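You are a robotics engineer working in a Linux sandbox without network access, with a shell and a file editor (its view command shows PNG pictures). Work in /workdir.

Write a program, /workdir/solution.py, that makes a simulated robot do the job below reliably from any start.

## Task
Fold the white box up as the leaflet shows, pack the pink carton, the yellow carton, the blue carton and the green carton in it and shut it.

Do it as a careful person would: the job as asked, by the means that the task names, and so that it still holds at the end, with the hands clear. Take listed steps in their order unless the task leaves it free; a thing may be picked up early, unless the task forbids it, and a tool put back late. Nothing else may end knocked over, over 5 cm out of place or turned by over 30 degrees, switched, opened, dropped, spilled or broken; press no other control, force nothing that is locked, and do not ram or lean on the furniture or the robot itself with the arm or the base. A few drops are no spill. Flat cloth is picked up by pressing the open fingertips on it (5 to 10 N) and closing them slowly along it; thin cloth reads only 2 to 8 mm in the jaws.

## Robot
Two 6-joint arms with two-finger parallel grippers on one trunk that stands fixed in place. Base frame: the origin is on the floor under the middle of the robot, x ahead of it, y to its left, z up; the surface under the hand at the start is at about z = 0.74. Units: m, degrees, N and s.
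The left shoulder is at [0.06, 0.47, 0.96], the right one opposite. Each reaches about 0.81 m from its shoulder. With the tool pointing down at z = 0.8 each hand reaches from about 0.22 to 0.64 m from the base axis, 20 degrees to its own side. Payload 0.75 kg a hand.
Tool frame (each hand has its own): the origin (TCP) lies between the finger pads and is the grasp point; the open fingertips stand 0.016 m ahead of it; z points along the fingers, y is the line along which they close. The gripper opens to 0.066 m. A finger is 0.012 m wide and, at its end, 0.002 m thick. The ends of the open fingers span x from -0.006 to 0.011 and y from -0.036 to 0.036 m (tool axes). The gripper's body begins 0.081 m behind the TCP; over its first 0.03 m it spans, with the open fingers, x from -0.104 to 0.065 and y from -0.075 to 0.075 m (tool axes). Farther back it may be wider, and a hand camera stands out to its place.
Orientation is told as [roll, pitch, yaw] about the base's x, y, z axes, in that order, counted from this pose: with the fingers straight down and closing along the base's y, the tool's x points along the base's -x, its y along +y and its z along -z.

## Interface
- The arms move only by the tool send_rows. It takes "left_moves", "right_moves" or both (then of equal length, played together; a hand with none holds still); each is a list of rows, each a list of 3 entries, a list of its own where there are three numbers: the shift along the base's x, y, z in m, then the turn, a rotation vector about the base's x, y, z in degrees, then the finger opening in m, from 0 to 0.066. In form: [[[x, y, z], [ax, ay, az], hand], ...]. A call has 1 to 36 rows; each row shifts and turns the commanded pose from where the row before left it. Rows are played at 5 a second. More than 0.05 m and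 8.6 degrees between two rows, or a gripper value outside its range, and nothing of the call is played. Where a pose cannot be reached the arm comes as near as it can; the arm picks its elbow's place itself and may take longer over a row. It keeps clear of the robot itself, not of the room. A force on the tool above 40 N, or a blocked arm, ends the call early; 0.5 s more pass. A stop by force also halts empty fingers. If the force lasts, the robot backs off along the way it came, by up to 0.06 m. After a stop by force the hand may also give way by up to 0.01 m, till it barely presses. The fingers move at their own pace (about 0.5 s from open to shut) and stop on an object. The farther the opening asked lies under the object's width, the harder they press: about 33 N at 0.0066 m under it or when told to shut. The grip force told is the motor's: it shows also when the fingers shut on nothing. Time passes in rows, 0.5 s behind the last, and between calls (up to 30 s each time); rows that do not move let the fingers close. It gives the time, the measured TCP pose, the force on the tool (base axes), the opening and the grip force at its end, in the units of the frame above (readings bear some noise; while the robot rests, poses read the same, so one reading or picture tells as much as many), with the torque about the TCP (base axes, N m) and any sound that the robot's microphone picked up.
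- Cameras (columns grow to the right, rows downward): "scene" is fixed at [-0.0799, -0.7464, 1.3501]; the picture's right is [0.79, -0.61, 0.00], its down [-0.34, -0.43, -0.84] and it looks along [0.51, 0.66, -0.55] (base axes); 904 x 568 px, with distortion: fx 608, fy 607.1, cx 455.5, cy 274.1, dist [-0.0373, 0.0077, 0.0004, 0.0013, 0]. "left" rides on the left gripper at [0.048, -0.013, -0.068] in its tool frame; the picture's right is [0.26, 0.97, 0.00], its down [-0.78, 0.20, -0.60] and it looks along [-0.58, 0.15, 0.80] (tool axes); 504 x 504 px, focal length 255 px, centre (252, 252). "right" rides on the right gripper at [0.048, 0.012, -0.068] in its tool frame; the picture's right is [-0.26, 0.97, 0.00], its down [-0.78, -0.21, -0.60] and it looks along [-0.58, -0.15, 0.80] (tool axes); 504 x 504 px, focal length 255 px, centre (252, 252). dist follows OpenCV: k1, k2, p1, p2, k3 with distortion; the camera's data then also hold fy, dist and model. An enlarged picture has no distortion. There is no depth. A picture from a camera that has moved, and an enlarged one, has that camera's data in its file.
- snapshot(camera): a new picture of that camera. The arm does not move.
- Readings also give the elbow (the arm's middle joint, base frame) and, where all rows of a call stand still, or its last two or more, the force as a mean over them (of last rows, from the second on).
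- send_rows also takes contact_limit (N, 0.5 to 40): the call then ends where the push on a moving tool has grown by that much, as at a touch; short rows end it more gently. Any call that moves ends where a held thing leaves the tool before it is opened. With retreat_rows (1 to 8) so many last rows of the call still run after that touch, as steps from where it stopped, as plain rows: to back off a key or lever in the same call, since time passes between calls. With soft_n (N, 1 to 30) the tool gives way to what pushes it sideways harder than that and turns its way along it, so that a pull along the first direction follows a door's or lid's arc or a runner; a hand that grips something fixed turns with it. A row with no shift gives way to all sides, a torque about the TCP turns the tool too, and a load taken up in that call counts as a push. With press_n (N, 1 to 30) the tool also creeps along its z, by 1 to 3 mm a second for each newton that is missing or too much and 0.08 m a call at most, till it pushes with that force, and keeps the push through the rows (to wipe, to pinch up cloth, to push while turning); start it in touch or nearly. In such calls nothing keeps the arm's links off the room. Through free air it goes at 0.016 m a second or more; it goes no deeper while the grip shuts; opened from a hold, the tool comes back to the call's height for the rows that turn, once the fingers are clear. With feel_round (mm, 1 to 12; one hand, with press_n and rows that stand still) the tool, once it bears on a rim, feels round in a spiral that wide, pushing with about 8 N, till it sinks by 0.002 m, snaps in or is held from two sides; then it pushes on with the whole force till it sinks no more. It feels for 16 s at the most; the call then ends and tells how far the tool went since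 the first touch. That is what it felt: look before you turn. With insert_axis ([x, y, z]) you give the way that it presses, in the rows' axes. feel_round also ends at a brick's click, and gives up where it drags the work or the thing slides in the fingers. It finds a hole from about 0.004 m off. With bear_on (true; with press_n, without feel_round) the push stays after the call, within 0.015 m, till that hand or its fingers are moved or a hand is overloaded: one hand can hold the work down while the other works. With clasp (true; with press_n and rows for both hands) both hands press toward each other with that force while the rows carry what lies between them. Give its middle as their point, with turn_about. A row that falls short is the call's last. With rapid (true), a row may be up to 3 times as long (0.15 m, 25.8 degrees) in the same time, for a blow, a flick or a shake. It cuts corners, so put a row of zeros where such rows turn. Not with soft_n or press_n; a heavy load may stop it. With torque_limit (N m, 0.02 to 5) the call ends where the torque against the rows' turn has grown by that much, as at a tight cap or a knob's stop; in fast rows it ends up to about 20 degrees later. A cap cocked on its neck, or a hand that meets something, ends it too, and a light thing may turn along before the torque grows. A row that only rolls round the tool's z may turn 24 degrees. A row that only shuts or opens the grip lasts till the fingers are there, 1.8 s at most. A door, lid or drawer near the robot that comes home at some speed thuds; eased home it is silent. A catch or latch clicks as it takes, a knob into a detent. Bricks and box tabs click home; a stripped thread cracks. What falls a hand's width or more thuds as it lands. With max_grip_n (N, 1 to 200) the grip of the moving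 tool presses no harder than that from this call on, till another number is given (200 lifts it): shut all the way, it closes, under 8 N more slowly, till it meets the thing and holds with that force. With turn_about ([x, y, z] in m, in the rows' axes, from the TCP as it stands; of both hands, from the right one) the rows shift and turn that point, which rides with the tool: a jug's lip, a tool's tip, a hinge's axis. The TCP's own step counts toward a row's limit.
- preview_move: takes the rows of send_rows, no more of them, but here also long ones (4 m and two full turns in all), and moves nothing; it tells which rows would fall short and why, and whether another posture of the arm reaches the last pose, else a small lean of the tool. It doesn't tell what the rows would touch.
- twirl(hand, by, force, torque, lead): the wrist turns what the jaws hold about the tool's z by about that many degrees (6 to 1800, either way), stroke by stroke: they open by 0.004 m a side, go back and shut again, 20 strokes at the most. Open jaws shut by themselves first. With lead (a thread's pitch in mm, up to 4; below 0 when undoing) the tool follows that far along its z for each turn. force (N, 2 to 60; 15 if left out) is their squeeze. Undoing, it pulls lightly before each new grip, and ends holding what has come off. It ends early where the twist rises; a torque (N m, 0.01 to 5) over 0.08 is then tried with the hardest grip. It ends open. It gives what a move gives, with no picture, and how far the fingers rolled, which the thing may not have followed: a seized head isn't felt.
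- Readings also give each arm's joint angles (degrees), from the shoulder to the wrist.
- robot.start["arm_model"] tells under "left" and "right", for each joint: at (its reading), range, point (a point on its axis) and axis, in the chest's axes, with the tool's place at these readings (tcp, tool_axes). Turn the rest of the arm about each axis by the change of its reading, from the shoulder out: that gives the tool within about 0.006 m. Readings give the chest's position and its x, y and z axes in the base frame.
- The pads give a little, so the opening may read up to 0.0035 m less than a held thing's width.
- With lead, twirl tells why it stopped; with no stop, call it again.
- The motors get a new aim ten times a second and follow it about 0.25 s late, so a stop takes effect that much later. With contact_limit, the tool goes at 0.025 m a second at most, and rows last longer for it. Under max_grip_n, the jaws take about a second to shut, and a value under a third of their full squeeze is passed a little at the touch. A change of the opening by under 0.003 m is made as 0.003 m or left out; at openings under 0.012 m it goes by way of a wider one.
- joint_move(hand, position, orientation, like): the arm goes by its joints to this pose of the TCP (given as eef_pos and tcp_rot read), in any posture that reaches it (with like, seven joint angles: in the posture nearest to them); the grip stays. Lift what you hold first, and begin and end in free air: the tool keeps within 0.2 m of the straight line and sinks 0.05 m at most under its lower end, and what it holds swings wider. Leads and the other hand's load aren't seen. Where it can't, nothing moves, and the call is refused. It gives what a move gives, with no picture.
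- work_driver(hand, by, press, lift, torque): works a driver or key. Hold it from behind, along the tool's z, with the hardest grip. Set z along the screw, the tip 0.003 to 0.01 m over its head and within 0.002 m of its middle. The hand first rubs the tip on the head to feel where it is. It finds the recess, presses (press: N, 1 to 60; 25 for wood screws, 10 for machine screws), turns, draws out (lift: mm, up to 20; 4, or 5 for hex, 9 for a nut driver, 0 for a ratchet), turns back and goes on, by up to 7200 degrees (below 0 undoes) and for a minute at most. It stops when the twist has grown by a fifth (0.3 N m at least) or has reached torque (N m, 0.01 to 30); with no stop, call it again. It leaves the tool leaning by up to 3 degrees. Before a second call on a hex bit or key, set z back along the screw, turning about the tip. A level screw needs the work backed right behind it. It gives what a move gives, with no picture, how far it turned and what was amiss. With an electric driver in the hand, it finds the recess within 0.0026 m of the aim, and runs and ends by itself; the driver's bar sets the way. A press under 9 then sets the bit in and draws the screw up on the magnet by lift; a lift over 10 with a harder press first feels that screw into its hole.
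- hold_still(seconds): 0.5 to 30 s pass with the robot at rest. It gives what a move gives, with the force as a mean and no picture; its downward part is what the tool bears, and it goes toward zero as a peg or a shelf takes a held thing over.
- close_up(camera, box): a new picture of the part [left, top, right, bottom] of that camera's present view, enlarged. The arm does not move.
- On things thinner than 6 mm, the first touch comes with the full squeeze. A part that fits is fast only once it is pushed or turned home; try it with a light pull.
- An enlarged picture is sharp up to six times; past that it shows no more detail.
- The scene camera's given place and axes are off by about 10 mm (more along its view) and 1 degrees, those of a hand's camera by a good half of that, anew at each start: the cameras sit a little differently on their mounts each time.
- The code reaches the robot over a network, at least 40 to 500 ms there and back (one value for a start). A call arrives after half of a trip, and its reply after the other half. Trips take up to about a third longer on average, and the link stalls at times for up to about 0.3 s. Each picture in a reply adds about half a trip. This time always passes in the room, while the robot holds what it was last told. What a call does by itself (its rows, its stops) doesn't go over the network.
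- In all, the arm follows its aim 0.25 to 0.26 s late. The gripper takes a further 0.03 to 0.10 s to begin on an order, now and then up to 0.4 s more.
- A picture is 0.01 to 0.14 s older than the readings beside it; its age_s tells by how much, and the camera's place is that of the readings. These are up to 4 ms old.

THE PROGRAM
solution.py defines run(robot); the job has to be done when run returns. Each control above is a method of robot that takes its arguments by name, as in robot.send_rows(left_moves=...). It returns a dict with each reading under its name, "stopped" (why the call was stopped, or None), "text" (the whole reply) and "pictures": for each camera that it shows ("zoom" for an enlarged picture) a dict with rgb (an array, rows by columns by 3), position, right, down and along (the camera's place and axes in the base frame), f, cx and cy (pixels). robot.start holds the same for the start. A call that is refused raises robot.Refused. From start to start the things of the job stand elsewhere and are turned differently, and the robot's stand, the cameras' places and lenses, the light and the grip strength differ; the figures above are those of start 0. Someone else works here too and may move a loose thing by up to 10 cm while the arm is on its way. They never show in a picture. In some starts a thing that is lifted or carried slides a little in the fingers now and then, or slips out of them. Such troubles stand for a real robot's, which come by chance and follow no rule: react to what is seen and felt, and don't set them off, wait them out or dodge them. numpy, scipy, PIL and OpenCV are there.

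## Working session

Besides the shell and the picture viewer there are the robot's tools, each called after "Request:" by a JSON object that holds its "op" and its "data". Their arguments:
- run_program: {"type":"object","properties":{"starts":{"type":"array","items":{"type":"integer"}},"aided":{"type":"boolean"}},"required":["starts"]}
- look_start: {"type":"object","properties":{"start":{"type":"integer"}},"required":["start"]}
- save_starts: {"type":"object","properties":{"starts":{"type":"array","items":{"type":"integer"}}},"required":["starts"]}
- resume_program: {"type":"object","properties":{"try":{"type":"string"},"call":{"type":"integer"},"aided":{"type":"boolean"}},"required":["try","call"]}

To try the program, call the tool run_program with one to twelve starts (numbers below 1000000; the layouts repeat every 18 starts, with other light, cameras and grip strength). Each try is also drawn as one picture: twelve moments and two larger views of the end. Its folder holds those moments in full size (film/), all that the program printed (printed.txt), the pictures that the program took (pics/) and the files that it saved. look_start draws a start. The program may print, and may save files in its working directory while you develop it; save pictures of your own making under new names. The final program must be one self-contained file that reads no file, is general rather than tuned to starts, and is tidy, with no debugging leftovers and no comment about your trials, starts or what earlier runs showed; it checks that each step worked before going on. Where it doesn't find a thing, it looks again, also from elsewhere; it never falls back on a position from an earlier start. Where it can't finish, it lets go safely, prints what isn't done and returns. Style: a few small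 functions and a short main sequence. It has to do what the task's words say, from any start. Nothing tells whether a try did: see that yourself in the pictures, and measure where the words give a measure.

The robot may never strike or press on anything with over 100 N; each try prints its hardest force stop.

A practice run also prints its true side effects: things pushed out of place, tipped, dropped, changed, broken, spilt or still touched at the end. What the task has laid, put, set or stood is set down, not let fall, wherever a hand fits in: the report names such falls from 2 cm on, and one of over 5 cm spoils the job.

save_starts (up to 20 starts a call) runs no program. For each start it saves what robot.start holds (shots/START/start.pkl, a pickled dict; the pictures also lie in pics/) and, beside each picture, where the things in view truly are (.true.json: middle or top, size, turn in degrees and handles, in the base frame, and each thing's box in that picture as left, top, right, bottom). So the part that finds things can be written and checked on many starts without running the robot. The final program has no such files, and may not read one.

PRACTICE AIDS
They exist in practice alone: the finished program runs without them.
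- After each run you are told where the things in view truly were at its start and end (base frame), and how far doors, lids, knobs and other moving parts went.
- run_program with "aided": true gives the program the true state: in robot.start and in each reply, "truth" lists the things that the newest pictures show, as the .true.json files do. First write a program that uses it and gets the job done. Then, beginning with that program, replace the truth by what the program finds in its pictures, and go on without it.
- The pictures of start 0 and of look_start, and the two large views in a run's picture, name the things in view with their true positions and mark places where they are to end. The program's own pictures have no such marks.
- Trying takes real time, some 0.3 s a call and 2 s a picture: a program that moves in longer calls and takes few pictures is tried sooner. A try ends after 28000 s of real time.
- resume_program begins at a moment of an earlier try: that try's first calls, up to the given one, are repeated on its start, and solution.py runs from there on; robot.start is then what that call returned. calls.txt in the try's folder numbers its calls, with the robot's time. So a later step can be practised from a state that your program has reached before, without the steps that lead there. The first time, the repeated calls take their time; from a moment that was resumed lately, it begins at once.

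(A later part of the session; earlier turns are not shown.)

```bash
cd /workdir; cat src/a_base.py
```

```text
"""Fold the white mailer box, pack the four cartons in it and shut it.

Lengths are in mm, angles in degrees, forces in N. The box's own axes: x to its right side,
y to its back wall, z up. A hand's pose is that of the point midway between its fingertips.
"""
from collections import namedtuple

import cv2
import numpy as np
from scipy.ndimage import map_coordinates
from scipy.optimize import least_squares
from scipy.spatial.transform import Rotation

X, Y, Z = np.eye(3)


class Failed(Exception):
    """A step that could not be done."""


# ---------------------------------------------------------------- geometry

def sin(a):
    return np.sin(np.radians(a))


def cos(a):
    return np.cos(np.radians(a))


def atan2(y, x):
    return np.degrees(np.arctan2(y, x))


def wrap(a):
    return (a + 180) % 360 - 180


def unit(v):
    return np.asarray(v, float) / np.linalg.norm(v)


def turn(vector):
    """Rotation matrix of a rotation vector."""
    return cv2.Rodrigues(np.radians(np.asarray(vector, float)))[0]


def turn_vector(R):
    return Rotation.from_matrix(R).as_rotvec(degrees=True)


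def pointing_down(across):
    """Axes of a hand that points down and closes along this level direction."""
    return np.column_stack([np.cross(across, -Z), across, -Z])


# ---------------------------------------------------------------- the arms

SHOULDER = {'left': np.array([60., 470, 960]), 'right': np.array([60., -470, 960])}
UPPER_ARM, FOREARM, WRIST, CRANK = 305.9, 300.0, 200.0, 11.31
WRIST_TO_TOOL = np.array([[0., 0, 1], [0, 1, 0], [-1, 0, 0]])
TIPS = np.array([3.6, 0, 16])
STIFFNESS = np.array([86, 530, 455, 100, 400, 100])  # N m per radian
OPEN = 66

# press: force that the hand is to exert; finger: which fingertip exerts it (-1 or 1, 0 for both);
# squeeze: how much narrower than the gap the fingers are told to be.
Pose = namedtuple('Pose', 'p R gap press finger squeeze', defaults=(np.zeros(3), 0, 0))


def forearm_axes(q):
    return turn(Z * q[0]) @ turn(Y * (q[1] + q[2] - 90))


def forward(hand, q):
    F = forearm_axes(q)
    R = F @ turn(X * q[3]) @ turn(Y * q[4]) @ turn(X * q[5]) @ WRIST_TO_TOOL
    elbow = SHOULDER[hand] + turn(Z * q[0]) @ turn(Y * (q[1] + CRANK)) @ Z * UPPER_ARM
    return elbow + F[:, 0] * FOREARM + R @ (Z * WRIST + TIPS), R


def wrist_from_shoulder(hand, p, R):
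    return p - R @ (Z * WRIST + TIPS) - SHOULDER[hand]


def inverse(hand, p, R, near=None):
    """Joint angles for a pose: those nearest to `near`, else those with the plain wrist."""
    w = wrist_from_shoulder(hand, p, R)
    d = np.linalg.norm(w)
    up, down = (np.degrees(np.arccos(min(1, (a * a + d * d - b * b) / (2 * a * d))))
                for a, b in ((UPPER_ARM, FOREARM), (FOREARM, UPPER_ARM)))
    q = np.zeros(6)
    q[:3] = atan2(w[1], w[0]), 90 - atan2(w[2], np.hypot(*w[:2])) - up - CRANK, up + down + CRANK
    W = forearm_axes(q).T @ R @ WRIST_TO_TOOL.T
    q[3:] = atan2(W[1, 0], -W[2, 0]), atan2(np.hypot(*W[1:, 0]), W[0, 0]), atan2(W[0, 1], W[0, 2])
    if near is None:
        return q
    flipped = q * [1, 1, 1, 1, -1, 1] + [0, 0, 0, 180, 0, 180]
    return min((near + wrap(c - near) for c in (q, flipped)), key=lambda c: abs(c - near).sum())


def can_take(hand, p, R, near=None):
    """Whether the arm reaches a pose, with its wrist bent and no joint at its end."""
    q = inverse(hand, p, R, near)
    return (np.linalg.norm(wrist_from_shoulder(hand, p, R)) < 592 and q[1] < 68 and q[2] < 174
            and 9 < q[4] < 122 and max(abs(q[3]), abs(q[5])) < 168)


def joint_play(q):
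    """How far the joints sag under the arm's weight, and how far they trail for their friction."""
    hand = (turn(Y * (q[1] + q[2] - 90)) @ turn(X * q[3]) @ turn(Y * q[4]))[0, 0]
    elbow = 0.0152 * FOREARM * sin(q[1] + q[2]) + 0.745 * hand
    shoulder = elbow + 0.0309 * UPPER_ARM * sin(q[1] + CRANK)
    return (np.array([0, 0.11 * shoulder, 0.15 * elbow, 0, 0, 0]),
            np.array([0.19, 0.43 + 0.028 * abs(shoulder), 0.47, 0.2, 0.18, 0.2]))


def joint_give(hand, q, pose):
    """How far the joints' aims must lie beyond the joints for the hand to press as the pose asks."""
    def finger(angles):
        p, R = forward(hand, angles)
        return p + R[:, 1] * pose.finger * pose.gap / 2
    levers = np.array([finger(q + e * 0.1) - finger(q) for e in np.eye(6)]) / np.radians(0.1) / 1000
    return np.degrees(levers @ pose.press / STIFFNESS)


class Arm:
    """One arm: its readings, and the rows that bring it to a pose in spite of its soft joints."""

    def __init__(self, hand, reply):
        self.hand = hand
        self.offset = np.zeros(6)
        self.read(reply)
        self.restart(min(OPEN, round(self.opening)))
        self.aim = self.tool(self.q - joint_play(self.q)[0])

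    def tool(self, q):
        p, R = forward(self.hand, q)
        return p - R @ TIPS, R

    def read(self, reply):
        R = Rotation.from_euler('xyz', reply[self.hand + '_tcp_rot'], degrees=True).as_matrix() * [-1, 1, -1]
        p = np.array(reply[self.hand + '_eef_pos']) * 1000 + R @ TIPS
        m = -1 if self.hand == 'left' else 1
        self.q = inverse(self.hand, p, R, np.delete(reply[self.hand + '_joint angles'], 2) * [m, 1, 1, m, 1, m])
        self.opening = reply[self.hand + '_finger_gap'] * 1000
        self.grip = reply[self.hand + '_finger_force']
        self.force = np.array(reply[self.hand + '_force'])

    def restart(self, gap):
        """Go on from where the arm is, as the robot does after a stop."""
        self.want, self.driven, self.trail = self.q.copy(), self.q.copy(), np.zeros(6)
        self.aim, self.adrift = self.tool(self.q), True
        self.last = Pose(*self.pose(), gap)

    def trim(self):
        """In free air: put the aim right by part of what the hand is off its goal."""
        (p, R), (p0, R0) = self.tool(self.q), self.tool(self.want)
        k, self.adrift = 1 if self.adrift else 0.6, False
        self.aim = self.aim[0] + k * (p - p0), turn(k * turn_vector(R @ R0.T)) @ self.aim[1]

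    def pose(self):
        return forward(self.hand, self.q + self.offset)

    def goal(self):
        p, R = forward(self.hand, self.want + self.offset)
        return self.last._replace(p=p, R=R)

    def steps(self, poses, shift, angle):
        """The path through these poses, in steps of one row."""
        a, out = self.goal(), []
        for b in poses:
            w = turn_vector(b.R @ a.R.T)
            n = int(max(np.linalg.norm(b.p - a.p) / shift, np.linalg.norm(w) / angle) + 0.999) or 1
            out += [Pose(a.p + (b.p - a.p) * k, turn(w * k) @ a.R, a.gap + (b.gap - a.gap) * k,
                         a.press + (b.press - a.press) * k, b.finger or a.finger, b.squeeze)
                    for k in np.arange(1, n + 1) / n]
            a = b
        return out

    def row(self, pose):
        self.want = inverse(self.hand, pose.p, pose.R, self.want + self.offset) - self.offset
        self.trail = np.clip(self.trail + (self.want - self.driven) / 0.05, -1, 1)
        self.driven, self.last = self.want, pose
        give, (sag, play) = joint_give(self.hand, self.want, pose), joint_play(self.want)
        load = give / 0.06 * (np.linalg.norm(pose.press) > 8)
        q = self.want + give - sag + np.clip(self.trail + load, -1, 1) * play
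        before, self.aim = self.aim, self.tool(q)
        return ((self.aim[0] - before[0]) / 1000, turn_vector(self.aim[1] @ before[1].T),
                float(np.clip(pose.gap - pose.squeeze, 0, OPEN)) / 1000)


# ---------------------------------------------------------------- the box as a model

CARD, HALF_CARD = 3, 1.5
SLOT_X, SLOT_Y = (35, 71), (-76.5, -72.5)
Panel = namedtuple('Panel', 'parent crease outward outline')


def make_panels():
    """The panels of the flat blank, parents first."""
    def both(*half):
        return np.array([*half, *((-x, y) for x, y in half[::-1])], float)

    panels = {
        'base': Panel(None, (0, 0), (0, 1), both((96.5, -81.5), (96.5, 81.5))),
        'front wall': Panel('base', (0, -81.5), (0, -1), both((97.3, -135.5), (97.3, -81.5))),
        'wall top': Panel('front wall', (0, -135), (0, -1), both((93, -141.5), (93, -135))),
        'inner wall': Panel('wall top', (0, -141.5), (0, -1), both((90, -193.5), (93, -141.5))),
        'back wall': Panel('base', (0, 81.5), (0, 1), both((97, 81.5), (97, 135))),
        'lid': Panel('back wall', (0, 135), (0, 1), both((92.2, 135), (92.2, 287.2))),
        'lid flap': Panel('lid', (0, 287.2), (0, 1), both((86.7, 287.2), (75.3, 331.5)))}
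    right = {
        'side': ('base', (96.5, 0), (1, 0), [(96.5, -78.5), (149.5, -78.5), (149.5, 78.5), (96.5, 78.5)]),
        'front ear': ('side', (123, -78.5), (0, -1),
                      [(99.5, -138.5), (138, -138.5), (148, -117), (148, -78.5), (99.5, -78.5)]),
        'back ear': ('side', (123, 78.5), (0, 1),
                     [(99.5, 78.5), (148, 78.5), (148, 117), (138, 138.5), (99.5, 138.5)]),
        'lid wing': ('lid', (92.2, 210), (1, 0),
                     [(92.2, 139.3), (107.6, 146), (119.8, 159), (129.2, 174.3), (136.7, 190), (136.7, 264),
                      (92.2, 280.3)])}
    for side, k in (('left ', -1), ('right ', 1)):
        for name, (parent, crease, outward, outline) in right.items():
            panels[side + name] = Panel(side + parent if parent == 'side' else parent, (k * crease[0], crease[1]),
                                        (k * outward[0], outward[1]), (np.array(outline) * [k, 1])[::k])
    return panels


PANELS = make_panels()
NAMES = list(PANELS)


def carried_by(creases):
    """The numbers of the panels that turn with any of these creases."""
    def carried(name):
        return name is not None and (name in creases or carried(PANELS[name].parent))
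    return [i for i, name in enumerate(NAMES) if carried(name)]


def bounds(outline):
    """The planes round a panel, its two faces first: their outward normals and their distances."""
    sides = np.roll(outline, -1, 0) - outline
    normals = sides[:, ::-1] * [1, -1] / np.linalg.norm(sides, axis=1)[:, None]
    return np.vstack([Z, -Z, np.insert(normals, 2, 0, 1)]), np.r_[HALF_CARD, HALF_CARD, (outline * normals).sum(1)]


BOUNDS = [bounds(panel.outline) for panel in PANELS.values()]


def on_blank(xy):
    return any((normals[2:, :2] @ xy < distances[2:]).all() for normals, distances in BOUNDS)


def make_rims():
    """Points along the rims of all panels' faces: their panel, their place in the blank, and the rim's direction."""
    rows = [[0, k * x, y, HALF_CARD, 1, 0, 0] for k in (1, -1) for x in range(38, 70, 5) for y in SLOT_Y]
    for i, (name, panel) in enumerate(PANELS.items()):
        for a, b in zip(panel.outline, np.roll(panel.outline, -1, 0)):
            count = int(np.linalg.norm(b - a) / 5)
            for p in a + (b - a) * (np.arange(count)[:, None] + 0.5) / max(count, 1):
                if not (name == 'inner wall' and p[1] < -193 and SLOT_X[0] - 2 < abs(p[0]) < SLOT_X[1] + 2):
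                    rows += [[i, *p, z, *unit(b - a), 0] for z in (HALF_CARD, -HALF_CARD)]
    rows = np.array(rows)
    return rows[:, 0].astype(int), rows[:, 1:4], rows[:, 4:]


RIM_PANEL, RIM_POINT, RIM_ALONG = make_rims()
# For each plane round each panel, whether it is white: faces and folds are, cut edges are brown.
WHITE = [np.array([True, True, *(on_blank((a + b) / 2 + n[:2]) for a, b, n in
                                 zip(panel.outline, np.roll(panel.outline, -1, 0), normals[2:]))])
         for panel, (normals, _) in zip(PANELS.values(), BOUNDS)]


def place_panels(centre, yaw, angles):
    """For each panel, the turn and shift that take its middle plane from the flat blank to its place."""
    Rs, shifts = [turn(Z * yaw)], [centre + Z * HALF_CARD]
    for name, angle in zip(NAMES[1:], angles):
        panel = PANELS[name]
        parent, crease = NAMES.index(panel.parent), np.array([*panel.crease, 0])
        bend = turn(np.array([panel.outward[1], -panel.outward[0], 0]) * angle)
        shifts.append(shifts[parent] + Rs[parent] @ (crease - bend @ crease))
        Rs.append(Rs[parent] @ bend)
    return np.array(Rs), np.array(shifts)


def rim_points(Rs, shifts, k):
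    return np.einsum('nij,nj->ni', Rs[RIM_PANEL[k]], RIM_POINT[k]) + shifts[RIM_PANEL[k]]


def cast_rays(Rs, shifts, eye, points):
    """For the rays from the eye through these points: 1 where they meet white card, and how far before the point."""
    nearest, white = np.full(len(points), np.inf), np.zeros(len(points), int)
    for i, (normals, distances) in enumerate(BOUNDS):
        start, rays = (eye - shifts[i]) @ Rs[i], (points - eye) @ Rs[i]
        slope = normals @ rays.T + 1e-12
        t = (distances - normals @ start)[:, None] / slope
        entering = np.where(slope < 0, t, 0)
        enter = entering.max(0)
        k = np.flatnonzero((enter > 0) & (enter < np.minimum(nearest, np.where(slope > 0, t, np.inf).min(0))))
        nearest[k], white[k] = enter[k], WHITE[i][entering[:, k].argmax(0)]
        if i == 0:
            x, y, _ = (start + rays[k] * enter[k, None]).T
            white[k[(SLOT_X[0] < abs(x)) & (abs(x) < SLOT_X[1]) & (SLOT_Y[0] < y) & (y < SLOT_Y[1])]] = 0
    return white, (1 - nearest) * np.linalg.norm(points - eye, axis=1)


# ---------------------------------------------------------------- pictures

Camera = namedtuple('Camera', 'R eye f centre')
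TIP_CORNERS = np.array([[5.2, -33, 0], [-5.1, -33, 0], [-5.1, 33, 0], [5.2, 33, 0]])
# Flank, end and flank of each open finger, as the right hand's camera sees them from its nominal place.
TIP_OUTLINES = np.array([[[114.5, 250.6], [161.9, 223.1], [173.6, 244.3], [162.7, 303.2]],
                         [[374.1, 263.1], [343.2, 205.6], [341.7, 179.0], [405.9, 184.9]]])


def pixels(camera, points):
    d = (points - camera.eye) @ camera.R
    return camera.centre + camera.f * d[..., :2] / np.maximum(d[..., 2:], 1)


def brightness(picture):
    """Log brightness, in which an edge is as high in shadow as in light, and brown is dark."""
    return cv2.GaussianBlur(np.log(picture['rgb'] @ np.float32([0.05, 0.25, 0.7]) + 25), (0, 0), 0.8)


def sample(image, uv):
    return map_coordinates(image, [uv[..., 1], uv[..., 0]], order=1, mode='nearest')


def find_steps(image, uv, normals, reach):
    """How far along each normal the best step from bright to dark lies, and its height."""
    s = np.arange(-reach - 1, reach + 1.1, 0.5)
    values = sample(image, uv[:, None] + normals[:, None] * s[:, None])
    drop, s = values[:, :-4] - values[:, 4:], s[2:-2]
    k = np.clip((drop * np.exp(-0.5 * (s / reach) ** 2)).argmax(1), 1, len(s) - 2)
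    a, b, c = (drop[np.arange(len(k)), k + j] for j in (-1, 0, 1))
    return s[k] + np.clip(0.25 * (a - c) / np.minimum(a - 2 * b + c, -1e-6), -0.5, 0.5), b


def fit_fingertip(image, outline):
    def points():
        t = np.diff(outline, axis=0)
        normals = t[:, ::-1] * [-1, 1] / np.linalg.norm(t, axis=1)[:, None]
        along = outline[:3, None] + t[:, None] * np.linspace(0.13, 0.87, 15)[:, None]
        return along.reshape(-1, 2), np.repeat(normals, 15, 0)

    uv, normals = points()
    shifts = np.mgrid[-60:61:2, -60:61:2].reshape(2, -1).T
    soft = cv2.GaussianBlur(image, (0, 0), 1.5)
    outer, inner, deep = (sample(soft, uv + normals * k + shifts[:, None]) for k in (-4, 4, 6))
    outline = outline + shifts[(np.clip(outer - inner, -0.3, 0.3) - 0.3 * deep).mean(1).argmax()]
    for reach in (6, 4, 3):
        uv, normals = points()
        found = (uv + normals * find_steps(image, uv, normals, reach)[0][:, None]).reshape(3, -1, 2)
        lines = [cv2.fitLine(np.float32(q), cv2.DIST_HUBER, 0, 0.01, 0.01).astype(float).reshape(2, 2) for q in found]
        corners = [a[1] + a[0] * np.linalg.lstsq(np.column_stack([a[0], -b[0]]), b[1] - a[1], rcond=None)[0][0]
                   for a, b in zip(lines, lines[1:])]
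        ends = [a[1] + a[0] * ((p - a[1]) @ a[0]) for a, p in zip(lines[::2], outline[::3])]
        outline = np.array([ends[0], *corners, ends[1]])
    return outline


Mount = namedtuple('Mount', 'camera clear misfit')


def find_mount(arm, picture):
    """Where the camera sits on the hand, from the open fingertips, and which pixels they leave clear."""
    p, R = forward(arm.hand, arm.q)
    axes = np.column_stack([picture['right'], picture['down'], picture['along']])
    camera = Camera(R.T @ axes, (np.array(picture['position']) * 1000 - p) @ R, picture['f'],
                    np.array([picture['cx'], picture['cy']]) - 0.5)
    image, k = brightness(picture), 1 if arm.hand == 'right' else -1
    outlines = np.array([fit_fingertip(image[:, ::k].copy(), outline) for outline in TIP_OUTLINES])
    if k < 0:
        outlines[..., 0] = image.shape[1] - 1 - outlines[..., 0]
    seen = outlines[:, 1:3].reshape(4, 2)
    fit = least_squares(lambda eye: (pixels(camera._replace(eye=eye), TIP_CORNERS * [1, k, 1]) - seen).ravel(),
                        camera.eye)
    clear = np.ones(image.shape, np.uint8)
    for a, b, c, d in outlines:
        cv2.fillPoly(clear, [np.int32([b + 12 * (a - b), b, c, c + 12 * (d - c)])], 0)
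    return Mount(camera._replace(eye=fit.x), cv2.erode(clear, np.ones((13, 13), np.uint8)) > 0, abs(fit.fun).max())


# ---------------------------------------------------------------- where everything is

# The estimate: per arm six joint offsets and the camera's tilt on its mount; the box's place and yaw;
# the creases' angles; and the small error that each picture's pose has of its own.
ARM_PART = {'right': slice(0, 9), 'left': slice(9, 18)}
CENTRE, YAW, ANGLES, JITTER = slice(18, 21), 21, slice(22, 36), slice(36, 42)
ARM_SPREAD, JITTER_SPREAD = [1.2, 0.7, 0.7, 2, 1.5, 2, 0.6, 0.6, 0.6], [0.3, 0.3, 0.3, 0.15, 0.15, 0.15]


def angle_index(name):
    return ANGLES.start + NAMES.index(name) - 1


class View:
    """One picture of a hand's camera, and how well an estimate agrees with it."""

    def __init__(self, arm, picture, mount):
        self.hand, self.q, self.mount = arm.hand, arm.q.copy(), mount
        self.rgb, self.image = picture['rgb'], brightness(picture)
        self.brown = cv2.GaussianBlur(np.log(self.rgb + np.float32(20)) @ np.float32([1, 0, -1]), (0, 0), 1)

    def camera(self, x):
        part, jitter = x[ARM_PART[self.hand]], x[JITTER]
        p, R = forward(self.hand, self.q + part[:6])
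        R = turn(jitter[3:]) @ R @ turn(part[6:])
        return self.mount.camera._replace(R=R @ self.mount.camera.R, eye=p + jitter[:3] + R @ self.mount.camera.eye)

    def shows(self, uv):
        cells = np.int32(np.clip(uv, 0, np.array(self.image.shape[::-1]) - 1))
        return self.mount.clear[cells[..., 1], cells[..., 0]] & (cells > 3).all(-1) & (cells < len(self.image) - 4).all(-1)

    def edges(self, x, unsure=()):
        """The rims at which white ends: their numbers, points, ways from white to dark, and ways along them."""
        camera, (Rs, shifts) = self.camera(x), place_panels(x[CENTRE], x[YAW], x[ANGLES])
        points = rim_points(Rs, shifts, slice(None))
        along = np.einsum('nij,nj->ni', Rs[RIM_PANEL], RIM_ALONG)
        k = np.flatnonzero(((points - camera.eye) @ camera.R[:, 2] > 20) & ~np.isin(RIM_PANEL, carried_by(unsure)))
        k = k[(abs(pixels(camera, points[k]) - camera.centre) < len(self.image) * 0.6).all(1)]
        across = np.cross(along, points - camera.eye)
        across *= (np.linalg.norm(points - camera.eye, axis=1) / camera.f / np.linalg.norm(across, axis=1))[:, None]
        for width in (0.1, 1.6):
            (a, hidden), (b, covered) = (cast_rays(Rs, shifts, camera.eye, points[k] + across[k] * w)
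                                         for w in (-width, width))
            across[k] *= (a - b)[:, None]
            k = k[a > b] if width > 1 else k[(a != b) & (np.maximum(hidden, covered) < 3)]
        return k, points[k], across[k], along[k]

    def project(self, camera, points, out, along):
        """Pixels, normals in the picture, and weights (0 where an edge can't be seen)."""
        uv = pixels(camera, points)
        t = pixels(camera, points + along) - uv
        length = np.linalg.norm(t, axis=-1) + 1e-9
        normals = t[..., ::-1] * [1, -1] / length[..., None]
        width = ((pixels(camera, points + out) - uv) * normals).sum(-1)
        usable = self.shows(uv) & ((points - camera.eye) @ camera.R[:, 2] > 20)
        return uv, normals * np.sign(width)[..., None], usable * np.minimum(length, 1)

    def support(self, soft, blur, *edges):
        uv, normals, weight = self.project(*edges)
        drop = sample(soft, uv - normals * blur) - sample(soft, uv + normals * blur)
        return (weight * (np.clip(drop, -0.05, 0.3) - 0.08)).sum(-1)

    def strip_support(self, x):
        """How much browner than their surroundings the cut edges are that face the camera."""
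        camera, (Rs, shifts) = self.camera(x), place_panels(x[CENTRE], x[YAW], x[ANGLES])
        k = np.flatnonzero(RIM_POINT[:, 2] < 0)
        normals = Rs[RIM_PANEL[k]][:, :, 2]
        points = rim_points(Rs, shifts, k) + normals * HALF_CARD
        white, before = cast_rays(Rs, shifts, camera.eye, points)
        uv, across, weight = self.project(camera, points, normals, np.einsum('nij,nj->ni', Rs[RIM_PANEL[k]], RIM_ALONG[k]))
        width = abs(((pixels(camera, points + normals * CARD) - uv) * across).sum(1))
        beside = np.maximum(*(sample(self.brown, uv + across * (width[:, None] / 2 + 3) * side) for side in (1, -1)))
        return (weight * (np.clip(sample(self.brown, uv) - beside, 0, 0.15) - 0.02))[
            (white == 0) & (abs(before) < 1) & (width > 1.2)].sum()

    def search_place(self, x, shift, angle, unsure=()):
        """The estimate with the box shifted and turned, by up to so much, to where the picture shows it."""
        camera, (_, points, out, along) = self.camera(x), self.edges(x, unsure)
        step = max(4, shift / 15)
        blur = np.clip(0.6 * step * camera.f / (camera.eye[2] - x[CENTRE][2]), 2, 6)
        soft, every = cv2.GaussianBlur(self.image, (0, 0), blur * 0.7), 2 + int(shift > 60)
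        grid = np.arange(-shift, shift + 0.1, step)
        shifts = np.array([(a, b, 0) for a in grid for b in grid])
        best = (-np.inf,)
        for yaw in np.arange(-angle, angle + 0.1, step * 0.4):
            R = turn(Z * yaw).T
            moved = (points[::every] - x[CENTRE]) @ R + x[CENTRE] + shifts[:, None]
            score = self.support(soft, blur, camera, moved, out[::every] @ R, along[::every] @ R)
            score -= (shifts ** 2).sum(1) / shift ** 2 * 0.3
            best = max(best, (score.max(), yaw, score.argmax()))
        x = x.copy()
        x[CENTRE] += shifts[best[2]]
        x[YAW] += best[1]
        return x

    def search_angle(self, x, name, low, high):
        """The estimate with one crease at the angle that the picture shows."""
        camera, soft, trials = self.camera(x), cv2.GaussianBlur(self.image, (0, 0), 1.2), []
        for angle in np.arange(low, high + 0.1, 1.5):
            trial = x.copy()
            trial[angle_index(name)] = angle
            score = self.support(soft, 2, camera, *self.edges(trial)[1:]) + 3 * self.strip_support(trial)
            trials.append((score, angle, trial))
        return max(trials, key=lambda t: t[:2])[2]

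    def fit(self, mean, covariance, x, unsure=()):
        """Kalman update from the cut edges, begun at x: estimate, covariance, and the edges expected and found."""
        root = np.linalg.cholesky(covariance)
        z = np.linalg.solve(root, x - mean)
        for reach in (14, 9, 6, 4, 3, 3):
            k, *edges = self.edges(x, unsure)
            uv, normals, weight = self.project(self.camera(x), *edges)
            k, uv, normals, weight = (v[weight > 0] for v in (k, uv, normals, weight))
            gap, height = find_steps(self.image, uv, normals, reach)
            weight = weight * np.clip((height - 0.05) / 0.15, 0, 1) * self.shows(uv + normals * gap[:, None])
            J = np.zeros((len(k), len(x)))
            for i, nudged in enumerate(x + np.eye(len(x)) * 0.01):
                points = rim_points(*place_panels(nudged[CENTRE], nudged[YAW], nudged[ANGLES]), k)
                J[:, i] = ((pixels(self.camera(nudged), points) - uv) * normals).sum(1) / 0.01
            J, step = J @ root, np.zeros(len(x))
            for scale in reach / np.array([1, 2, 4, 5]):
                w = weight / (1 + ((gap - J @ step) / scale) ** 2) ** 2 / max(2, reach / 1.5) ** 2
                information = J.T @ (J * w[:, None]) + np.eye(len(x))
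                step = np.linalg.solve(information, J.T @ (w * gap) - z)
            z = z + step
            x = mean + root @ z
        found = (abs(gap - J @ step) < 1.5) & (height > 0.08)
        return x, root @ np.linalg.inv(information) @ root.T, k, k[found]
```

```bash
cd /workdir; cat src/b_cell.py src/c_fold.py src/d_walls.py
```

```text
class Cell:
    """The robot's two arms and what it knows of the box."""

    def __init__(self, robot):
        self.robot = robot
        self.reply = robot.hold_still(seconds=0.5)
        self.left, self.right = self.arms = [Arm(hand, self.reply) for hand in ('left', 'right')]
        self.mounts = {}
        self.x = np.zeros(JITTER.stop)
        self.x[CENTRE], self.x[YAW] = (370, -190, 740), 180
        self.covariance = np.diag(np.square(ARM_SPREAD * 2 + [1, 1, 2, 1] + [0.2] * 14 + JITTER_SPREAD))

    def at(self, x, y, z=0.0):
        """A point of the box's axes in the robot's."""
        return self.x[CENTRE] + self.way(x, y, z)

    def way(self, x, y, z=0.0):
        return turn(Z * self.x[YAW]) @ np.array([x, y, z], float)

    def angle(self, name):
        return self.x[angle_index(name)]

    def expect(self, name, angle, spread):
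        self.forget(angle_index(name), spread)
        self.x[angle_index(name)] = angle

    def forget(self, index, spread):
        for i, s in np.broadcast(np.arange(len(self.x))[index], spread):
            self.covariance[i], self.covariance[:, i] = 0, 0
            self.covariance[i, i] = s * s

    def play(self, paths, **options):
        """Play one pose a row for each arm that has a path; tells whether all were played."""
        rows = {arm.hand + '_moves': [] for arm in paths}
        for i in range(max(map(len, paths.values()))):
            step = [arm.row(path[min(i, len(path) - 1)]) for arm, path in paths.items()]
            n = 1 + int(max(max(np.linalg.norm(shift) / 0.048, np.linalg.norm(w) / 8.3) for shift, w, _ in step))
            for part, (shift, w, gap) in zip(rows.values(), step):
                part += [[(shift / n).tolist(), (w / n).tolist(), gap]] * n
        for i in range(0, len(part), 36):
            self.note(self.robot.send_rows(**{key: part[i:i + 36] for key, part in rows.items()}, **options))
            if self.reply['stopped'] or 'out of reach' in self.reply['text']:
                for arm in paths:
                    arm.restart(arm.last.gap)
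                return False
        return True

    def note(self, reply):
        self.reply = reply
        for arm in self.arms:
            arm.read(reply)

    def move(self, arm, poses, shift=28, angle=5.5, **options):
        return self.play({arm: arm.steps(poses, shift, angle)}, **options)

    def wait(self, seconds):
        self.note(self.robot.hold_still(seconds=seconds))

    def travel(self, arm, pose, height=75):
        """Up, across by the joints, and down to a pose in free air."""
        start, level = arm.goal()._replace(press=np.zeros(3)), self.x[CENTRE][2] + height
        a, b = (np.array([*p[:2], max(p[2], level)]) for p in (start.p, pose.p))
        q0, q1 = inverse(arm.hand, a, start.R, arm.want), inverse(arm.hand, b, pose.R)
        n = int(abs(q1 - q0).max() / 12) + 1
        across = [Pose(*forward(arm.hand, q0 + (q1 - q0) * k / n), pose.gap) for k in range(1, n + 1)]
        across = [step._replace(p=np.array([*step.p[:2], max(step.p[2], level)])) for step in across]
        if not self.move(arm, [start._replace(p=a), *across, pose], shift=38, angle=7):
            return False
        arm.trim()
        return True

    def view(self, arm):
        picture = self.robot.snapshot(camera=arm.hand)['pictures'][arm.hand]
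        known = self.mounts.get(arm.hand)
        if known is None or known.misfit > 1:
            mount = find_mount(arm, picture)
            self.mounts[arm.hand] = mount if known is None or mount.misfit < known.misfit else known
        return View(arm, picture, self.mounts[arm.hand])

    def look(self, arm, shift=24, angle=8, creases=()):
        """Take a picture and bring the estimate up to date; tells whether the box was found.

        The box may have moved by `shift` and turned by `angle`; creases: (name, lowest, highest angle).
        """
        view = self.view(arm)
        self.x[JITTER] = 0
        self.forget(JITTER, JITTER_SPREAD)
        x, unsure = self.x, [name for name, *_ in creases]
        for i in carried_by([name for name in NAMES[1:] if self.angle(name) > 20]):
            self.covariance[angle_index(NAMES[i]), angle_index(NAMES[i])] += 4
        if shift:
            self.forget([18, 19, YAW], [6, 6, 3])
            x = view.search_place(x, shift, angle, unsure)
        if creases:
            x = view.fit(x, self.covariance, x, unsure)[0]
        for name, low, high in creases:
            self.forget(angle_index(name), 5)
            x = view.search_angle(x, name, low, high)
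        x, covariance, expected, found = view.fit(x, self.covariance, x)
        self.seen = view, x, expected, found
        if len(found) < 25 or len(found) < 0.6 * len(expected):
            return False
        self.x, self.covariance = x, covariance
        for each in self.arms:
            each.offset = x[ARM_PART[each.hand]][:6].copy()
        return True

    def inspect(self, arm, point, shift=20, angle=6, creases=()):
        """Look at this point of the box from above, and if the box isn't found, from higher up and more widely."""
        R = pointing_down(unit(arm.goal().R[:, 1] * [1, 1, 0]))
        for height in (165, 230):
            p = self.at(*point, height) + R[:, 0] * 35
            for _ in range(30):
                if not can_take(arm.hand, p, R):
                    p = p + unit((SHOULDER[arm.hand] + X * 300 - p) * [1, 1, 0]) * 10
            self.travel(arm, Pose(p, R, OPEN))
            if self.look(arm, shift, angle, creases):
                return
            shift, angle = 120, 30
        raise Failed('the box is lost from sight')


# ---------------------------------------------------------------- folding a flap with one hand

INNER, MIDDLE, OUTER = -1, 0, 1
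# For each flap: the point of its crease where the hand works, and its length.
FLAPS = {'left side': ((-96.5, 0), 53), 'right side': ((96.5, 0), 53), 'wall top': ((0, -135), 58.5),
         'inner wall': ((0, -141.5), 52),
         'left lid wing': ((-92.2, 222), 44.5), 'right lid wing': ((92.2, 222), 44.5),
         'lid flap': ((0, 287.2), 44.3)}


class Section:
    """An upright plane through a line on the table, in which a hand works; x runs outward from the line."""

    def __init__(self, cell, arm, point, outward, side=None):
        self.arm, self.origin, self.out = arm, cell.at(*point), cell.way(*outward)
        self.axis = np.cross(Z, self.out)
        self.side = side or min((1, -1), key=lambda k: abs(
            inverse(arm.hand, self.origin, pointing_down(k * self.out))[5]))

    def pose(self, finger, x, z, lean, gap, press=0.0, pull=0.0, squeeze=0.0):
        """One fingertip at (x, z), the hand leaning outward by `lean`, pressing down with it and pulling inward."""
        R = turn(self.axis * lean) @ pointing_down(self.side * self.out)
        tip = self.origin + self.out * x + Z * z
        return Pose(tip - R[:, 1] * self.side * finger * gap / 2, R, gap, -Z * press - self.out * pull,
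                    self.side * finger, squeeze)

    def tip(self, arm, finger):
        p, R = arm.pose()
        p = p + R[:, 1] * self.side * finger * arm.opening / 2 - self.origin
        return np.array([p @ self.out, p[2]])

    def lean(self):
        return turn_vector(self.arm.pose()[1] @ pointing_down(self.side * self.out).T) @ self.axis

    def most_roll(self, pin, wanted):
        """How far the hand can roll inward about its inner fingertip."""
        for roll in np.arange(0, wanted + 1, 3):
            if not can_take(self.arm.hand, *self.pose(INNER, pin, CARD, -roll, 55)[:2]):
                return roll - 3
        return wanted


def set_after(bend):
    """The angle that a crease keeps after it was bent so far."""
    return max(0, 0.65 * (bend - 11))


def bend_for(angle):
    return angle / 0.65 + 11


def bend_by_finger(tip, lean, length):
    """How far a flap is bent by the outer finger, whose pad is toed in."""
    pad = np.array([sin(lean + 8), cos(lean + 8)])
    points = tip - (0, HALF_CARD) + pad * np.arange(0, 60, 0.25)[:, None]
    points = points[np.linalg.norm(points, axis=1) <= max(length, np.linalg.norm(points[0]))]
    return (atan2(points[:, 1], points[:, 0]) + np.degrees(HALF_CARD / np.linalg.norm(points, axis=1))).max()


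def hover(cell, arm, name, pin):
    """Bring the open hand over a flap, its inner fingertip over the place to pin."""
    point, length = FLAPS[name]
    cell.name = name
    section = Section(cell, arm, point, PANELS[name].outward)
    cell.travel(arm, section.pose(INNER, pin, length * sin(min(cell.angle(name), 90)) + 25, 0, OPEN))
    return section


def firmer(arm, press):
    """The press to ask for next, so that the force reads a safe way under the robot's limit."""
    return np.clip(press + 0.6 * (26 - np.linalg.norm(arm.force)), 18, 46)


def let_go(cell, section, name, press, low, high):
    """Roll the hand upright and open it while it still pins the card; then lift it and look at the flap."""
    arm, (point, length) = section.arm, FLAPS[name]
    cell.wait(1.5)
    lean, pin, gap, press = section.lean(), section.tip(arm, INNER)[0], arm.opening, max(10, press * 0.45)
    count = int(max((OPEN - gap) / 5, abs(lean) / 6)) + 1
    cell.move(arm, [arm.goal()._replace(press=-Z * press)] + [
        section.pose(INNER, pin, CARD, lean * (1 - k), gap + (OPEN - gap) * k, press)
        for k in np.arange(1, count + 1) / count], shift=12, angle=7)
    cell.move(arm, [section.pose(INNER, pin, z, 0, OPEN) for z in (8, length + 35)], shift=24, max_grip_n=200)
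    cell.inspect(arm, np.array(point) - 45 * np.array(PANELS[name].outward), creases=[(name, max(low, 0), high)])


def straddle(cell, name):
    """Where to pin the card, and how wide to open the hand so that the outer fingertip just clears the flap."""
    angle, length = cell.angle(name), FLAPS[name][1]
    edge = max(length * cos(angle), 0) + HALF_CARD * sin(angle) + 3 + np.clip(angle / 10, 0, 2)
    pin = -4 if name == 'inner wall' else max(edge - OPEN, -49)
    return pin, min(OPEN, edge - pin + (12 if angle > 60 else 0))


def stroke(cell, arm, name, bend):
    """Pin the card with the inner fingertip, and lift or push the flap with the outer, up to this bend.

    A flat flap is pinched by its cut edge and comes up as the hand rolls; a raised one slides along the pad.
    """
    point, length = FLAPS[name]
    side = hover(cell, arm, name, straddle(cell, name)[0]).side
    cell.forget(angle_index(name), 2)
    cell.look(arm, shift=0)
    section = Section(cell, arm, point, PANELS[name].outward, side)
    angle, (pin, gap), press, lean = cell.angle(name), straddle(cell, name), 30, -2.8
    cell.move(arm, [section.pose(INNER, pin, z, -lean, gap) for z in (length * sin(min(angle, 90)) + 15, 8)], shift=12)
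    cell.move(arm, [section.pose(INNER, pin, CARD, -lean, gap, force) for force in (2, press)])
    trace(cell, arm, section, 'press', cell.name)
    pin = aim = section.tip(arm, INNER)[0]
    roll, closed, reached = section.most_roll(pin, 45 if pin > -40 else 27), 6, 0
    narrowest = max(0, (HALF_CARD * (1 + cos(bend)) - pin * sin(bend)) / sin(bend - roll))
    for _ in range(24):
        before, earlier, press = arm.opening, reached, firmer(arm, press)
        gap = max(before - (min(closed, 8) if closed > 2 else 0), narrowest)
        pose = section.pose(INNER, aim, CARD, -lean, gap, press, 0, min(8, gap - narrowest + 1 + arm.grip / 5))
        grip = 22 if reached > 115 else 9 if closed > 2 else np.clip(11 - lean / 5, 3, 9)
        if not cell.move(arm, [pose] * (2 if lean < 0 else 1), angle=2.5, max_grip_n=grip):
            break
        slip, closed = section.tip(arm, INNER)[0] - pin, before - arm.opening
        reached = bend_by_finger(section.tip(arm, OUTER) - (min(slip, 0), 0), -lean, length)
        if lean==roll: trace(cell, arm, section, 'sw%.0f/%.0f' % (reached, press), cell.name)
        if reached > bend - 1.5 or (lean == roll and closed < 1 and reached < earlier + 1):
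            break
        if lean > 15 and arm.force @ section.out < 13:
            aim = np.clip(aim - 0.7 * slip, pin - 14, pin + 2)
        lean = min(roll, max(lean, reached - 45) if closed > 2 else lean + 12)
    let_go(cell, section, name, press, angle - 8, max(angle, set_after(reached + 25)) + 8)
    return reached


def fold_flap(cell, arm, name, low, high, limit=172):
    """Fold a flap, by no more than `limit`, till it stays between these angles."""
    bend = min(bend_for((low + high) / 2), limit)
    for _ in range(9):
        if cell.angle(name) >= low:
            return
        reached = stroke(cell, arm, name, bend)
        if reached > limit - 4 and cell.angle(name) > low - 3:
            return
        if reached > bend - 5:
            bend = min(max(bend, reached + ((low + high) / 2 - cell.angle(name)) / 0.65), limit)
    raise Failed(f'the {name} does not stay folded')


def drag(cell, arm, centre, yaw, hold=(0, 0)):
    """Slide the blank to another place under the open fingertips."""
    start, spin = cell.at(*hold, CARD), wrap(yaw - cell.x[YAW])
    end = np.array([*centre, start[2]]) + turn(Z * spin) @ cell.way(*hold)
    R = Section(cell, arm, hold, (1, 0)).pose(MIDDLE, 0, 0, 0, OPEN).R
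    cell.travel(arm, Pose(start + Z * 12, R, OPEN))
    cell.move(arm, [Pose(start, R, OPEN, -Z * press) for press in (2, 18)])
    aim, R = end, turn(Z * spin) @ R
    for _ in range(3):
        cell.move(arm, [Pose(aim, R, OPEN, -Z * 18)], shift=9, angle=2.5)
        miss = (end - arm.pose()[0]) * [1, 1, 0]
        if np.linalg.norm(miss) < 4:
            break
        aim = aim + miss
    cell.move(arm, [Pose(end + Z * z, R, OPEN) for z in (2, 20)])
    cell.x[CENTRE][:2], cell.x[YAW] = centre, yaw
    cell.inspect(arm, (0, 20), 32, 10)


# ---------------------------------------------------------------- the ears

def ear_grip(cell, name, angle, side, rise=0.0):
    """Place and axes of a hand that holds an ear from above when it is bent by this angle."""
    x, k = cell.x.copy(), NAMES.index(name)
    x[angle_index(name)] = angle
    Rs, shifts = place_panels(x[CENTRE], x[YAW], x[ANGLES])
    sx, sy = np.sign(PANELS[name].crease)
    across, down = Rs[k][:, 2] * side, Rs[k][:, 0] * -sx
    return (Rs[k] @ (sx * (130 + rise), sy * 112.5, 0) + shifts[k],
            np.column_stack([np.cross(across, down), across, down]))


def fold_ear(cell, arm, name, bend):
    """Take an ear by its top edge and swing it about its crease."""
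    start = cell.angle(name)
    side = min((1, -1), key=lambda k: abs(inverse(arm.hand, *ear_grip(cell, name, 65, k))[5]))

    def hold(angle, gap, rise=0.0, squeeze=0.0):
        return Pose(*ear_grip(cell, name, angle, side, rise), gap, squeeze=squeeze)

    cell.travel(arm, hold(start, 24, 40))
    cell.move(arm, [hold(start, 24)], shift=12)
    cell.move(arm, [hold(start, 0)], max_grip_n=10)
    cell.move(arm, [hold(angle, 0) for angle in np.linspace(start, bend, 20)], angle=7)
    etrace(cell, arm, name, hold(bend, 0))
    cell.wait(2)
    cell.move(arm, [hold(angle, 0) for angle in np.linspace(bend, set_after(bend), 9)], angle=7)
    cell.move(arm, [hold(set_after(bend), 16), hold(set_after(bend), 16), hold(set_after(bend), 16, 40)],
              max_grip_n=200)
    cell.expect(name, set_after(bend), 5)
    cell.inspect(arm, np.array(PANELS[name].crease) * 0.4, creases=[(name, start, 110)])


# ---------------------------------------------------------------- the front wall

def on_inner_wall(front, roll, reach):
    """Where, in the section through the front crease, a fingertip touches the inner wall this far from its fold."""
    ways = np.array([[cos(a), sin(a)] for a in (front, front + 90, front + roll, front + roll - 90)])
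    return np.array([0, HALF_CARD]) + np.array([53.5, 6.5, reach, HALF_CARD]) @ ways


def pin_base(cell, arm):
    """Press on the floor of the box with a hand that leans back over the lid."""
    R = turn(cell.way(-25, 0)) @ pointing_down(cell.way(-1, 0))
    cell.travel(arm, Pose(cell.at(0, 25, 15), R, 40), height=95)
    cell.move(arm, [Pose(cell.at(0, 25, CARD + 2), R, 40, -Z * press) for press in (2, 28)])
```

```bash
cd /workdir; cat dev/devtools.py dev/xc.py dev/x.py dev/x47.py dev/go.sh dev/b2.py dev/lg.py; ls runs | tail -5; ls start0 start0/pics
```

```text
# ======== development only
import pickle, builtins
np.set_printoptions(precision=1, suppress=True, linewidth=170)
_log=open('log.txt','w')
def log(*a):
    builtins.print(*a,file=_log); _log.flush()
TRUTH={}
def note(r):
    for t in r.get('truth',[]) or []: TRUTH[t['name'].replace('white box ','')]=t
def short(n): return ''.join(w[0] for w in n.split())
def true_angles(r=None):
    T={t['name'].replace('white box ',''):t for t in (r or {}).get('truth',[]) or []} if r else TRUTH
    return ' '.join('%s=%.1f'%(short(k),t['now']) for k,t in sorted(T.items()) if 'now' in t and abs(t['now'])>0.15)
def save(c):
    with open('states.pkl','ab') as f: pickle.dump((c.reply['clock'],{k:v for k,v in c.__dict__.items() if k in ('x','covariance','memo')},{h:(tuple(m.camera),np.packbits(m.clear),m.misfit) for h,m in c.mounts.items()},[{k:(tuple(v) if k=='last' else v) for k,v in a.__dict__.items()} for a in c.arms]),f)
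_move,_look,_init=Cell.play,Cell.look,Cell.__init__
def _i(c,robot):
    _init(c,robot)
    if 'SAVED' in globals():
        _,d,m,arms=SAVED; c.__dict__.update(d)
        c.mounts={h:Mount(Camera(*v[0]),np.unpackbits(v[1]).reshape(504,504)>0,v[2]) for h,v in m.items()}
        for a,d in zip(c.arms,arms): a.__dict__.update(d); a.last=Pose(*a.last)
def _m(c,paths,**k):
    for arm,path in paths.items():
        bad=[p for p in path if not can_take(arm.hand,p.p,p.R,arm.want)]
        if bad: log('   REACH',arm.hand,len(bad),'of',len(path),'d%.0f'%np.linalg.norm(wrist_from_shoulder(arm.hand,*bad[-1][:2])),inverse(arm.hand,*bad[-1][:2],arm.want))
    ok=_move(c,paths,**k); note(c.reply)
    if not ok: log('   STOP t%.0f'%c.reply['clock'],c.reply['stopped'],[v for k,v in c.reply.items() if 'out of reach' in k])
    s=[v for k,v in c.reply.items() if ('sound' in k or 'heard' in k) and v]
    if s: log('   SOUND',s)
    save(c); return ok
NLOOK=[0]
def _l(c,arm,*a,**k):
    before=dict(x=c.x.copy(),cov=c.covariance.copy()); snap=c.robot.snapshot; got={}
    class R:
        def snapshot(s,**k): got.update(snap(**k)); return got
    robot,c.robot=c.robot,R()
    try: ok=_look(c,arm,*a,**k)
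    finally: c.robot=robot
    note(got); view,x,exp,found=c.seen; t=TRUTH.get('white box'); NLOOK[0]+=1
    c.reply['clock']=got.get('clock',c.reply['clock'])
    err='err %s %.0f'%(x[18:20]-np.array(t['centre'][:2])*1e3,wrap(x[YAW]-t['yaw'])) if t and any(u['name']=='white box' for u in got['truth']) else ''
    log('look%d'%NLOOK[0],arm.hand[0],'t%.0f'%c.reply['clock'],'ok' if ok else 'FAIL','%d/%d'%(len(found),len(exp)),x[18:22],err,'|',' '.join('%s=%.0f'%(short(n),v) for n,v in zip(NAMES[1:],x[ANGLES]) if abs(v)>1),'| true',true_angles(got))
    im=view.rgb[...,::-1].copy(); cam=view.camera(x); uv=pixels(cam,rim_points(*place_panels(x[CENTRE],x[YAW],x[ANGLES]),slice(None)))
    for i in exp: cv2.circle(im,tuple(np.int32(uv[i]+.5).tolist()),1,(0,200,0) if i in found else (0,0,255),-1)
    cv2.imwrite('look%02d.jpg'%NLOOK[0],im)
    pickle.dump(dict(before,hand=arm.hand,q=view.q,png=cv2.imencode('.png',view.rgb)[1],mount=(tuple(view.mount.camera),np.packbits(view.mount.clear),view.mount.misfit),a=a,k=k,truth=got.get('truth'),after=x),open('look%02d.pkl'%NLOOK[0],'wb'))
    save(c); return ok
Cell.play,Cell.look,Cell.__init__=_m,_l,_i

def trace(c,a,S,tag,name):
    if name in('wall top','inner wall'): name='wall top,inner wall'
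    p,R=a.pose(); lean=turn_vector(R@pointing_down(S.side*S.out).T); t=TRUTH.get('white box')
    log('%-6s t%.0f'%(tag,c.reply['clock']),'o',S.tip(a,1),'i',S.tip(a,-1),'l %.1f'%(lean@S.axis),'F',np.array([a.force@S.out,a.force@S.axis,a.force[2]]).round().astype(int),'g %.1f/%.0f'%(a.opening,a.grip),*[TRUTH.get(n,{}).get('now') for n in name.split(',')])
def etrace(c,a,name,pose):
    p,R=a.pose(); r=c.robot.snapshot(camera='scene'); note(r)
    log(name,'t%.0f'%c.reply['clock'],'err',p-pose.p,turn_vector(R@pose.R.T),'F',a.force,'g %.1f/%.0f'%(a.opening,a.grip),true_angles(r),TRUTH['white box']['centre'],TRUTH['white box']['yaw'])
def peek(c,a,S,tag,box=None):
    r=c.robot.close_up(camera='scene',box=box) if box else c.robot.snapshot(camera='scene'); note(r); t=TRUTH['white box']
    p,R=a.pose(); lean=turn_vector(R@pointing_down(S.side*S.out).T)
    log('%-6s t%.0f'%(tag,c.reply['clock']),'o',S.tip(a,1),'i',S.tip(a,-1),'l %.0f'%(lean@S.axis),'F',np.array([a.force@S.out,a.force@S.axis,a.force[2]]).round().astype(int),'g %.0f/%.0f'%(a.opening,a.grip),true_angles(r),(np.array(t['centre'])*1e3).round().astype(int),t['yaw'])
def rep(c,a,S,tag,name):
    p,R=a.pose(); lean=turn_vector(R@pointing_down(S.side*S.out).T); t=TRUTH.get('white box')
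    log('%-7s t%.0f'%(tag,c.reply['clock']),'out',S.tip(a,1),'in',S.tip(a,-1),'lean %.1f pitch %.1f yaw %.1f'%(lean@S.axis,lean@S.out,lean[2]),'F',np.array([a.force@S.out,a.force@S.axis,a.force[2]]).round(),'gap %.1f'%a.opening,a.grip,'ang',[TRUTH.get(n,{}).get('now') for n in name.split(',')],t and '%.0f'%((np.array(t['centre'])*1e3-S.origin)@S.out))
def survey(c):
    a=c.right
    c.travel(a,Pose(np.array([370,-140,980.]),turn(X*10)@pointing_down(X),OPEN)); c.look(a,160,180)
    c.travel(a,Pose(c.at(-40,0,90),pointing_down(c.way(-1,0)),OPEN)); c.look(a,0)
    c.travel(a,Pose(c.at(0,200,130),pointing_down(c.way(0,-1)),OPEN)); c.look(a,0)
    c.travel(a,Pose(c.at(0,80,110),pointing_down(c.way(1,0)),OPEN)); c.look(a,0)
    log(c.x[:9],np.sqrt(np.diag(c.covariance))[:22],c.mounts['right'].misfit)
def run(robot):
    c=Cell(robot); a=c.right; l=c.left; a.adrift=True
    c.travel(a,Pose(c.at(60,0,130),pointing_down(c.way(1,0)),OPEN))
    fold_flap(c,a,'right side',83,92,144)
    drag(c,a,(325,-185),180)
    fold_flap(c,a,'left side',83,92,144)
    drag(c,a,(350,-185),180)
    for n in ('left front ear','right front ear','left back ear','right back ear'):
        fold_ear(c,a,n,150 if 'front' in n else 140)
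    drag(c,a,(310,-145),180)
    fold_flap(c,a,'inner wall',55,70)
    drag(c,a,(285,-100),180)
def between(S,o,i,press=0,squeeze=0):
    d=np.array(o)-i
    return S.pose(INNER,*i,atan2(-d[1],d[0]),np.linalg.norm(d),press,0,squeeze)
def on_front(f,h): return np.array([h*cos(f)+1.5*sin(f),h*sin(f)+1.5-1.5*cos(f)])
def chain(f,w,i,reach,off=1.5):
    ways=np.array([[cos(a),sin(a)] for a in (f,f+w,f+w+i,f+w+i-90)])
    return np.array([0,1.5])+np.array([53.5,6.5,reach,off])@ways
def run(robot):
    c=Cell(robot); a=c.right; l=c.left; B=[250,150,700,430]
    drag(c,a,(285,-100),180,(0,20))
    pin_base(c,a)
    S=Section(c,l,(0,-81.5),(0,-1)); i0=c.angle('inner wall')
    c.travel(l,S.pose(MIDDLE,110,125,0,OPEN),height=85)
    c.travel(l,S.pose(MIDDLE,90,105,0,OPEN),height=85)
    c.travel(l,S.pose(MIDDLE,75,85,10,OPEN),height=85); c.look(l,12,3)
    S=Section(c,l,(0,-81.5),(0,-1),S.side)
    def held(f,gap,reach=38): return S.pose(MIDDLE,*chain(f,5,min(i0,85-f),reach,0),max(85-f-i0,0),gap)
    c.move(l,[held(0,40,70),held(0,40)],shift=15); c.move(l,[held(0,0)],max_grip_n=12)
    c.move(l,[held(f,0) for f in (12,24,38,52)],shift=7); peek(c,l,S,'lift',B)
    c.move(l,[held(f,0) for f in (40,28)],shift=7)
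    def under(f): return S.pose(OUTER,*on_front(f,44),33+f/7,OPEN,pull=3)
    c.move(l,[held(28,OPEN)]*2+[S.pose(OUTER,72,25,20,OPEN),S.pose(OUTER,62,14,33,OPEN)],shift=15,max_grip_n=200); peek(c,l,S,'open',B)
    c.move(l,[under(f) for f in (20,35,50,65,87)],shift=7); peek(c,l,S,'f87',B)
    for w,i,reach,h in ((5,62,42,44),(8,85,40,44),(10,105,38,42),(12,125,36,36),(25,135,35,31),(50,125,34,26)):
        c.move(l,[between(S,on_front(87,h),chain(87,w,i,reach),3 if 80<i<130 else 0)],shift=5,angle=3); peek(c,l,S,'r%d'%(w+i),B)
    c.move(l,[S.pose(MIDDLE,-3,26,0,10),S.pose(MIDDLE,-3,26,0,0)]); peek(c,l,S,'sq',B)
    c.move(l,[S.pose(MIDDLE,-3,26,0,0,10)]*3); peek(c,l,S,'dn',B)
    c.wait(1)
    c.move(l,[S.pose(MIDDLE,-8,26,0,30),S.pose(MIDDLE,-8,26,0,30)]); peek(c,l,S,'open',B)
#!/bin/bash
cd /workdir; cat dev/xc.py dev/x.py > dev/xx.py; python3 dev/b2.py dev/xx.py "$@"
"""b2.py exp.py [run clock] : solution.py = src/*.py + devtools + exp (+ saved state)"""
import sys,pickle,glob
src=''.join(open(f).read() for f in sorted(glob.glob('/workdir/src/*.py')))
if sys.argv[1]!='final':
    src+=open('/workdir/dev/devtools.py').read()
    if len(sys.argv)>2:
        d=glob.glob('/workdir/runs/%03d_*'%int(sys.argv[2].split(':')[0])+(sys.argv[2].split(':')[1] if ':' in sys.argv[2] else ''))[0]; t=float(sys.argv[3]); f=open(d+'/states.pkl','rb'); S=[]
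        try:
            while True: S.append(pickle.load(f))
        except EOFError: pass
        st=min(S[::-1],key=lambda x:abs(x[0]-t))
        import zlib,base64
        src+='import zlib,base64\nSAVED=pickle.loads(zlib.decompress(base64.b64decode(%r)))\n'%base64.b64encode(zlib.compress(pickle.dumps(st)))
        calls=[l.split() for l in open(d+'/calls.txt')]
        print(d.split('/')[-1],'clock',st[0],'call',min(calls,key=lambda l:abs(float(l[1])-st[0]))[:4])
    src+=open(sys.argv[1]).read()
compile(src,'solution.py','exec')
open('/workdir/solution.py','w').write(src)
"""compact log of the last run: looks show only creases that changed"""
import sys,re,glob
n=sys.argv[1] if len(sys.argv)>1 and sys.argv[1]!='-' else sorted(glob.glob('/workdir/runs/*'))[-1].split('/')[-1][:3]
skip=re.compile(sys.argv[2]) if len(sys.argv)>2 else None
for d in sorted(glob.glob('/workdir/runs/%s*'%n)):
    print(d.split('/')[-1]); E={};T={}
    for l in open(d+'/log.txt'):
        l=re.sub(r' +',' ',l.strip()).replace('[ ','[').replace(' ]',']')
        m=re.match(r'(look\d+ .*?)\|(.*)\| true(.*)',l)
        if m:
            e,t=[{k:float(v) for k,v in re.findall(r'(\w+)=([-\d.]+)',s)} for s in m.group(2,3)]
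            ch=[k for k in sorted(set(e)|set(t)) if abs(e.get(k,0)-E.get(k,0))>2.5 or (k in t and abs(t[k]-T.get(k,0))>2)]
            for k in ch: E[k]=e.get(k,0); T[k]=t.get(k,T.get(k,0))
            l=re.sub(r'(\d)\.\d*(?=[ \]])',r'\1',m.group(1).split('err')[0])+('e'+m.group(1).split('err')[1] if 'err' in m.group(1) else '')+' '.join('%s=%.0f/%s'%(k,e.get(k,0),'%.0f'%t[k] if k in t else '?') for k in ch)
        else:
            def f(m):
                k,v=m.group(1),float(m.group(2))
                if abs(v-T.get(k,0))<1: return ''
                T[k]=v; return ' %s=%.0f'%(k,v)
            l=re.sub(r' (\w+)=([-\d.]+)',f,l)
        if not (skip and skip.search(l)): print(l[:200])
    p=open(d+'/printed.txt').read().strip().split('\n')
    print('\n'.join(x[:200] for x in p[-3:]))
046_start15
047_start15
048_start15
049_start15
050_start15
start0:
pics

start0/pics:
000_left.json
000_left.png
000_right.json
000_right.png
000_scene.json
000_scene.png
```

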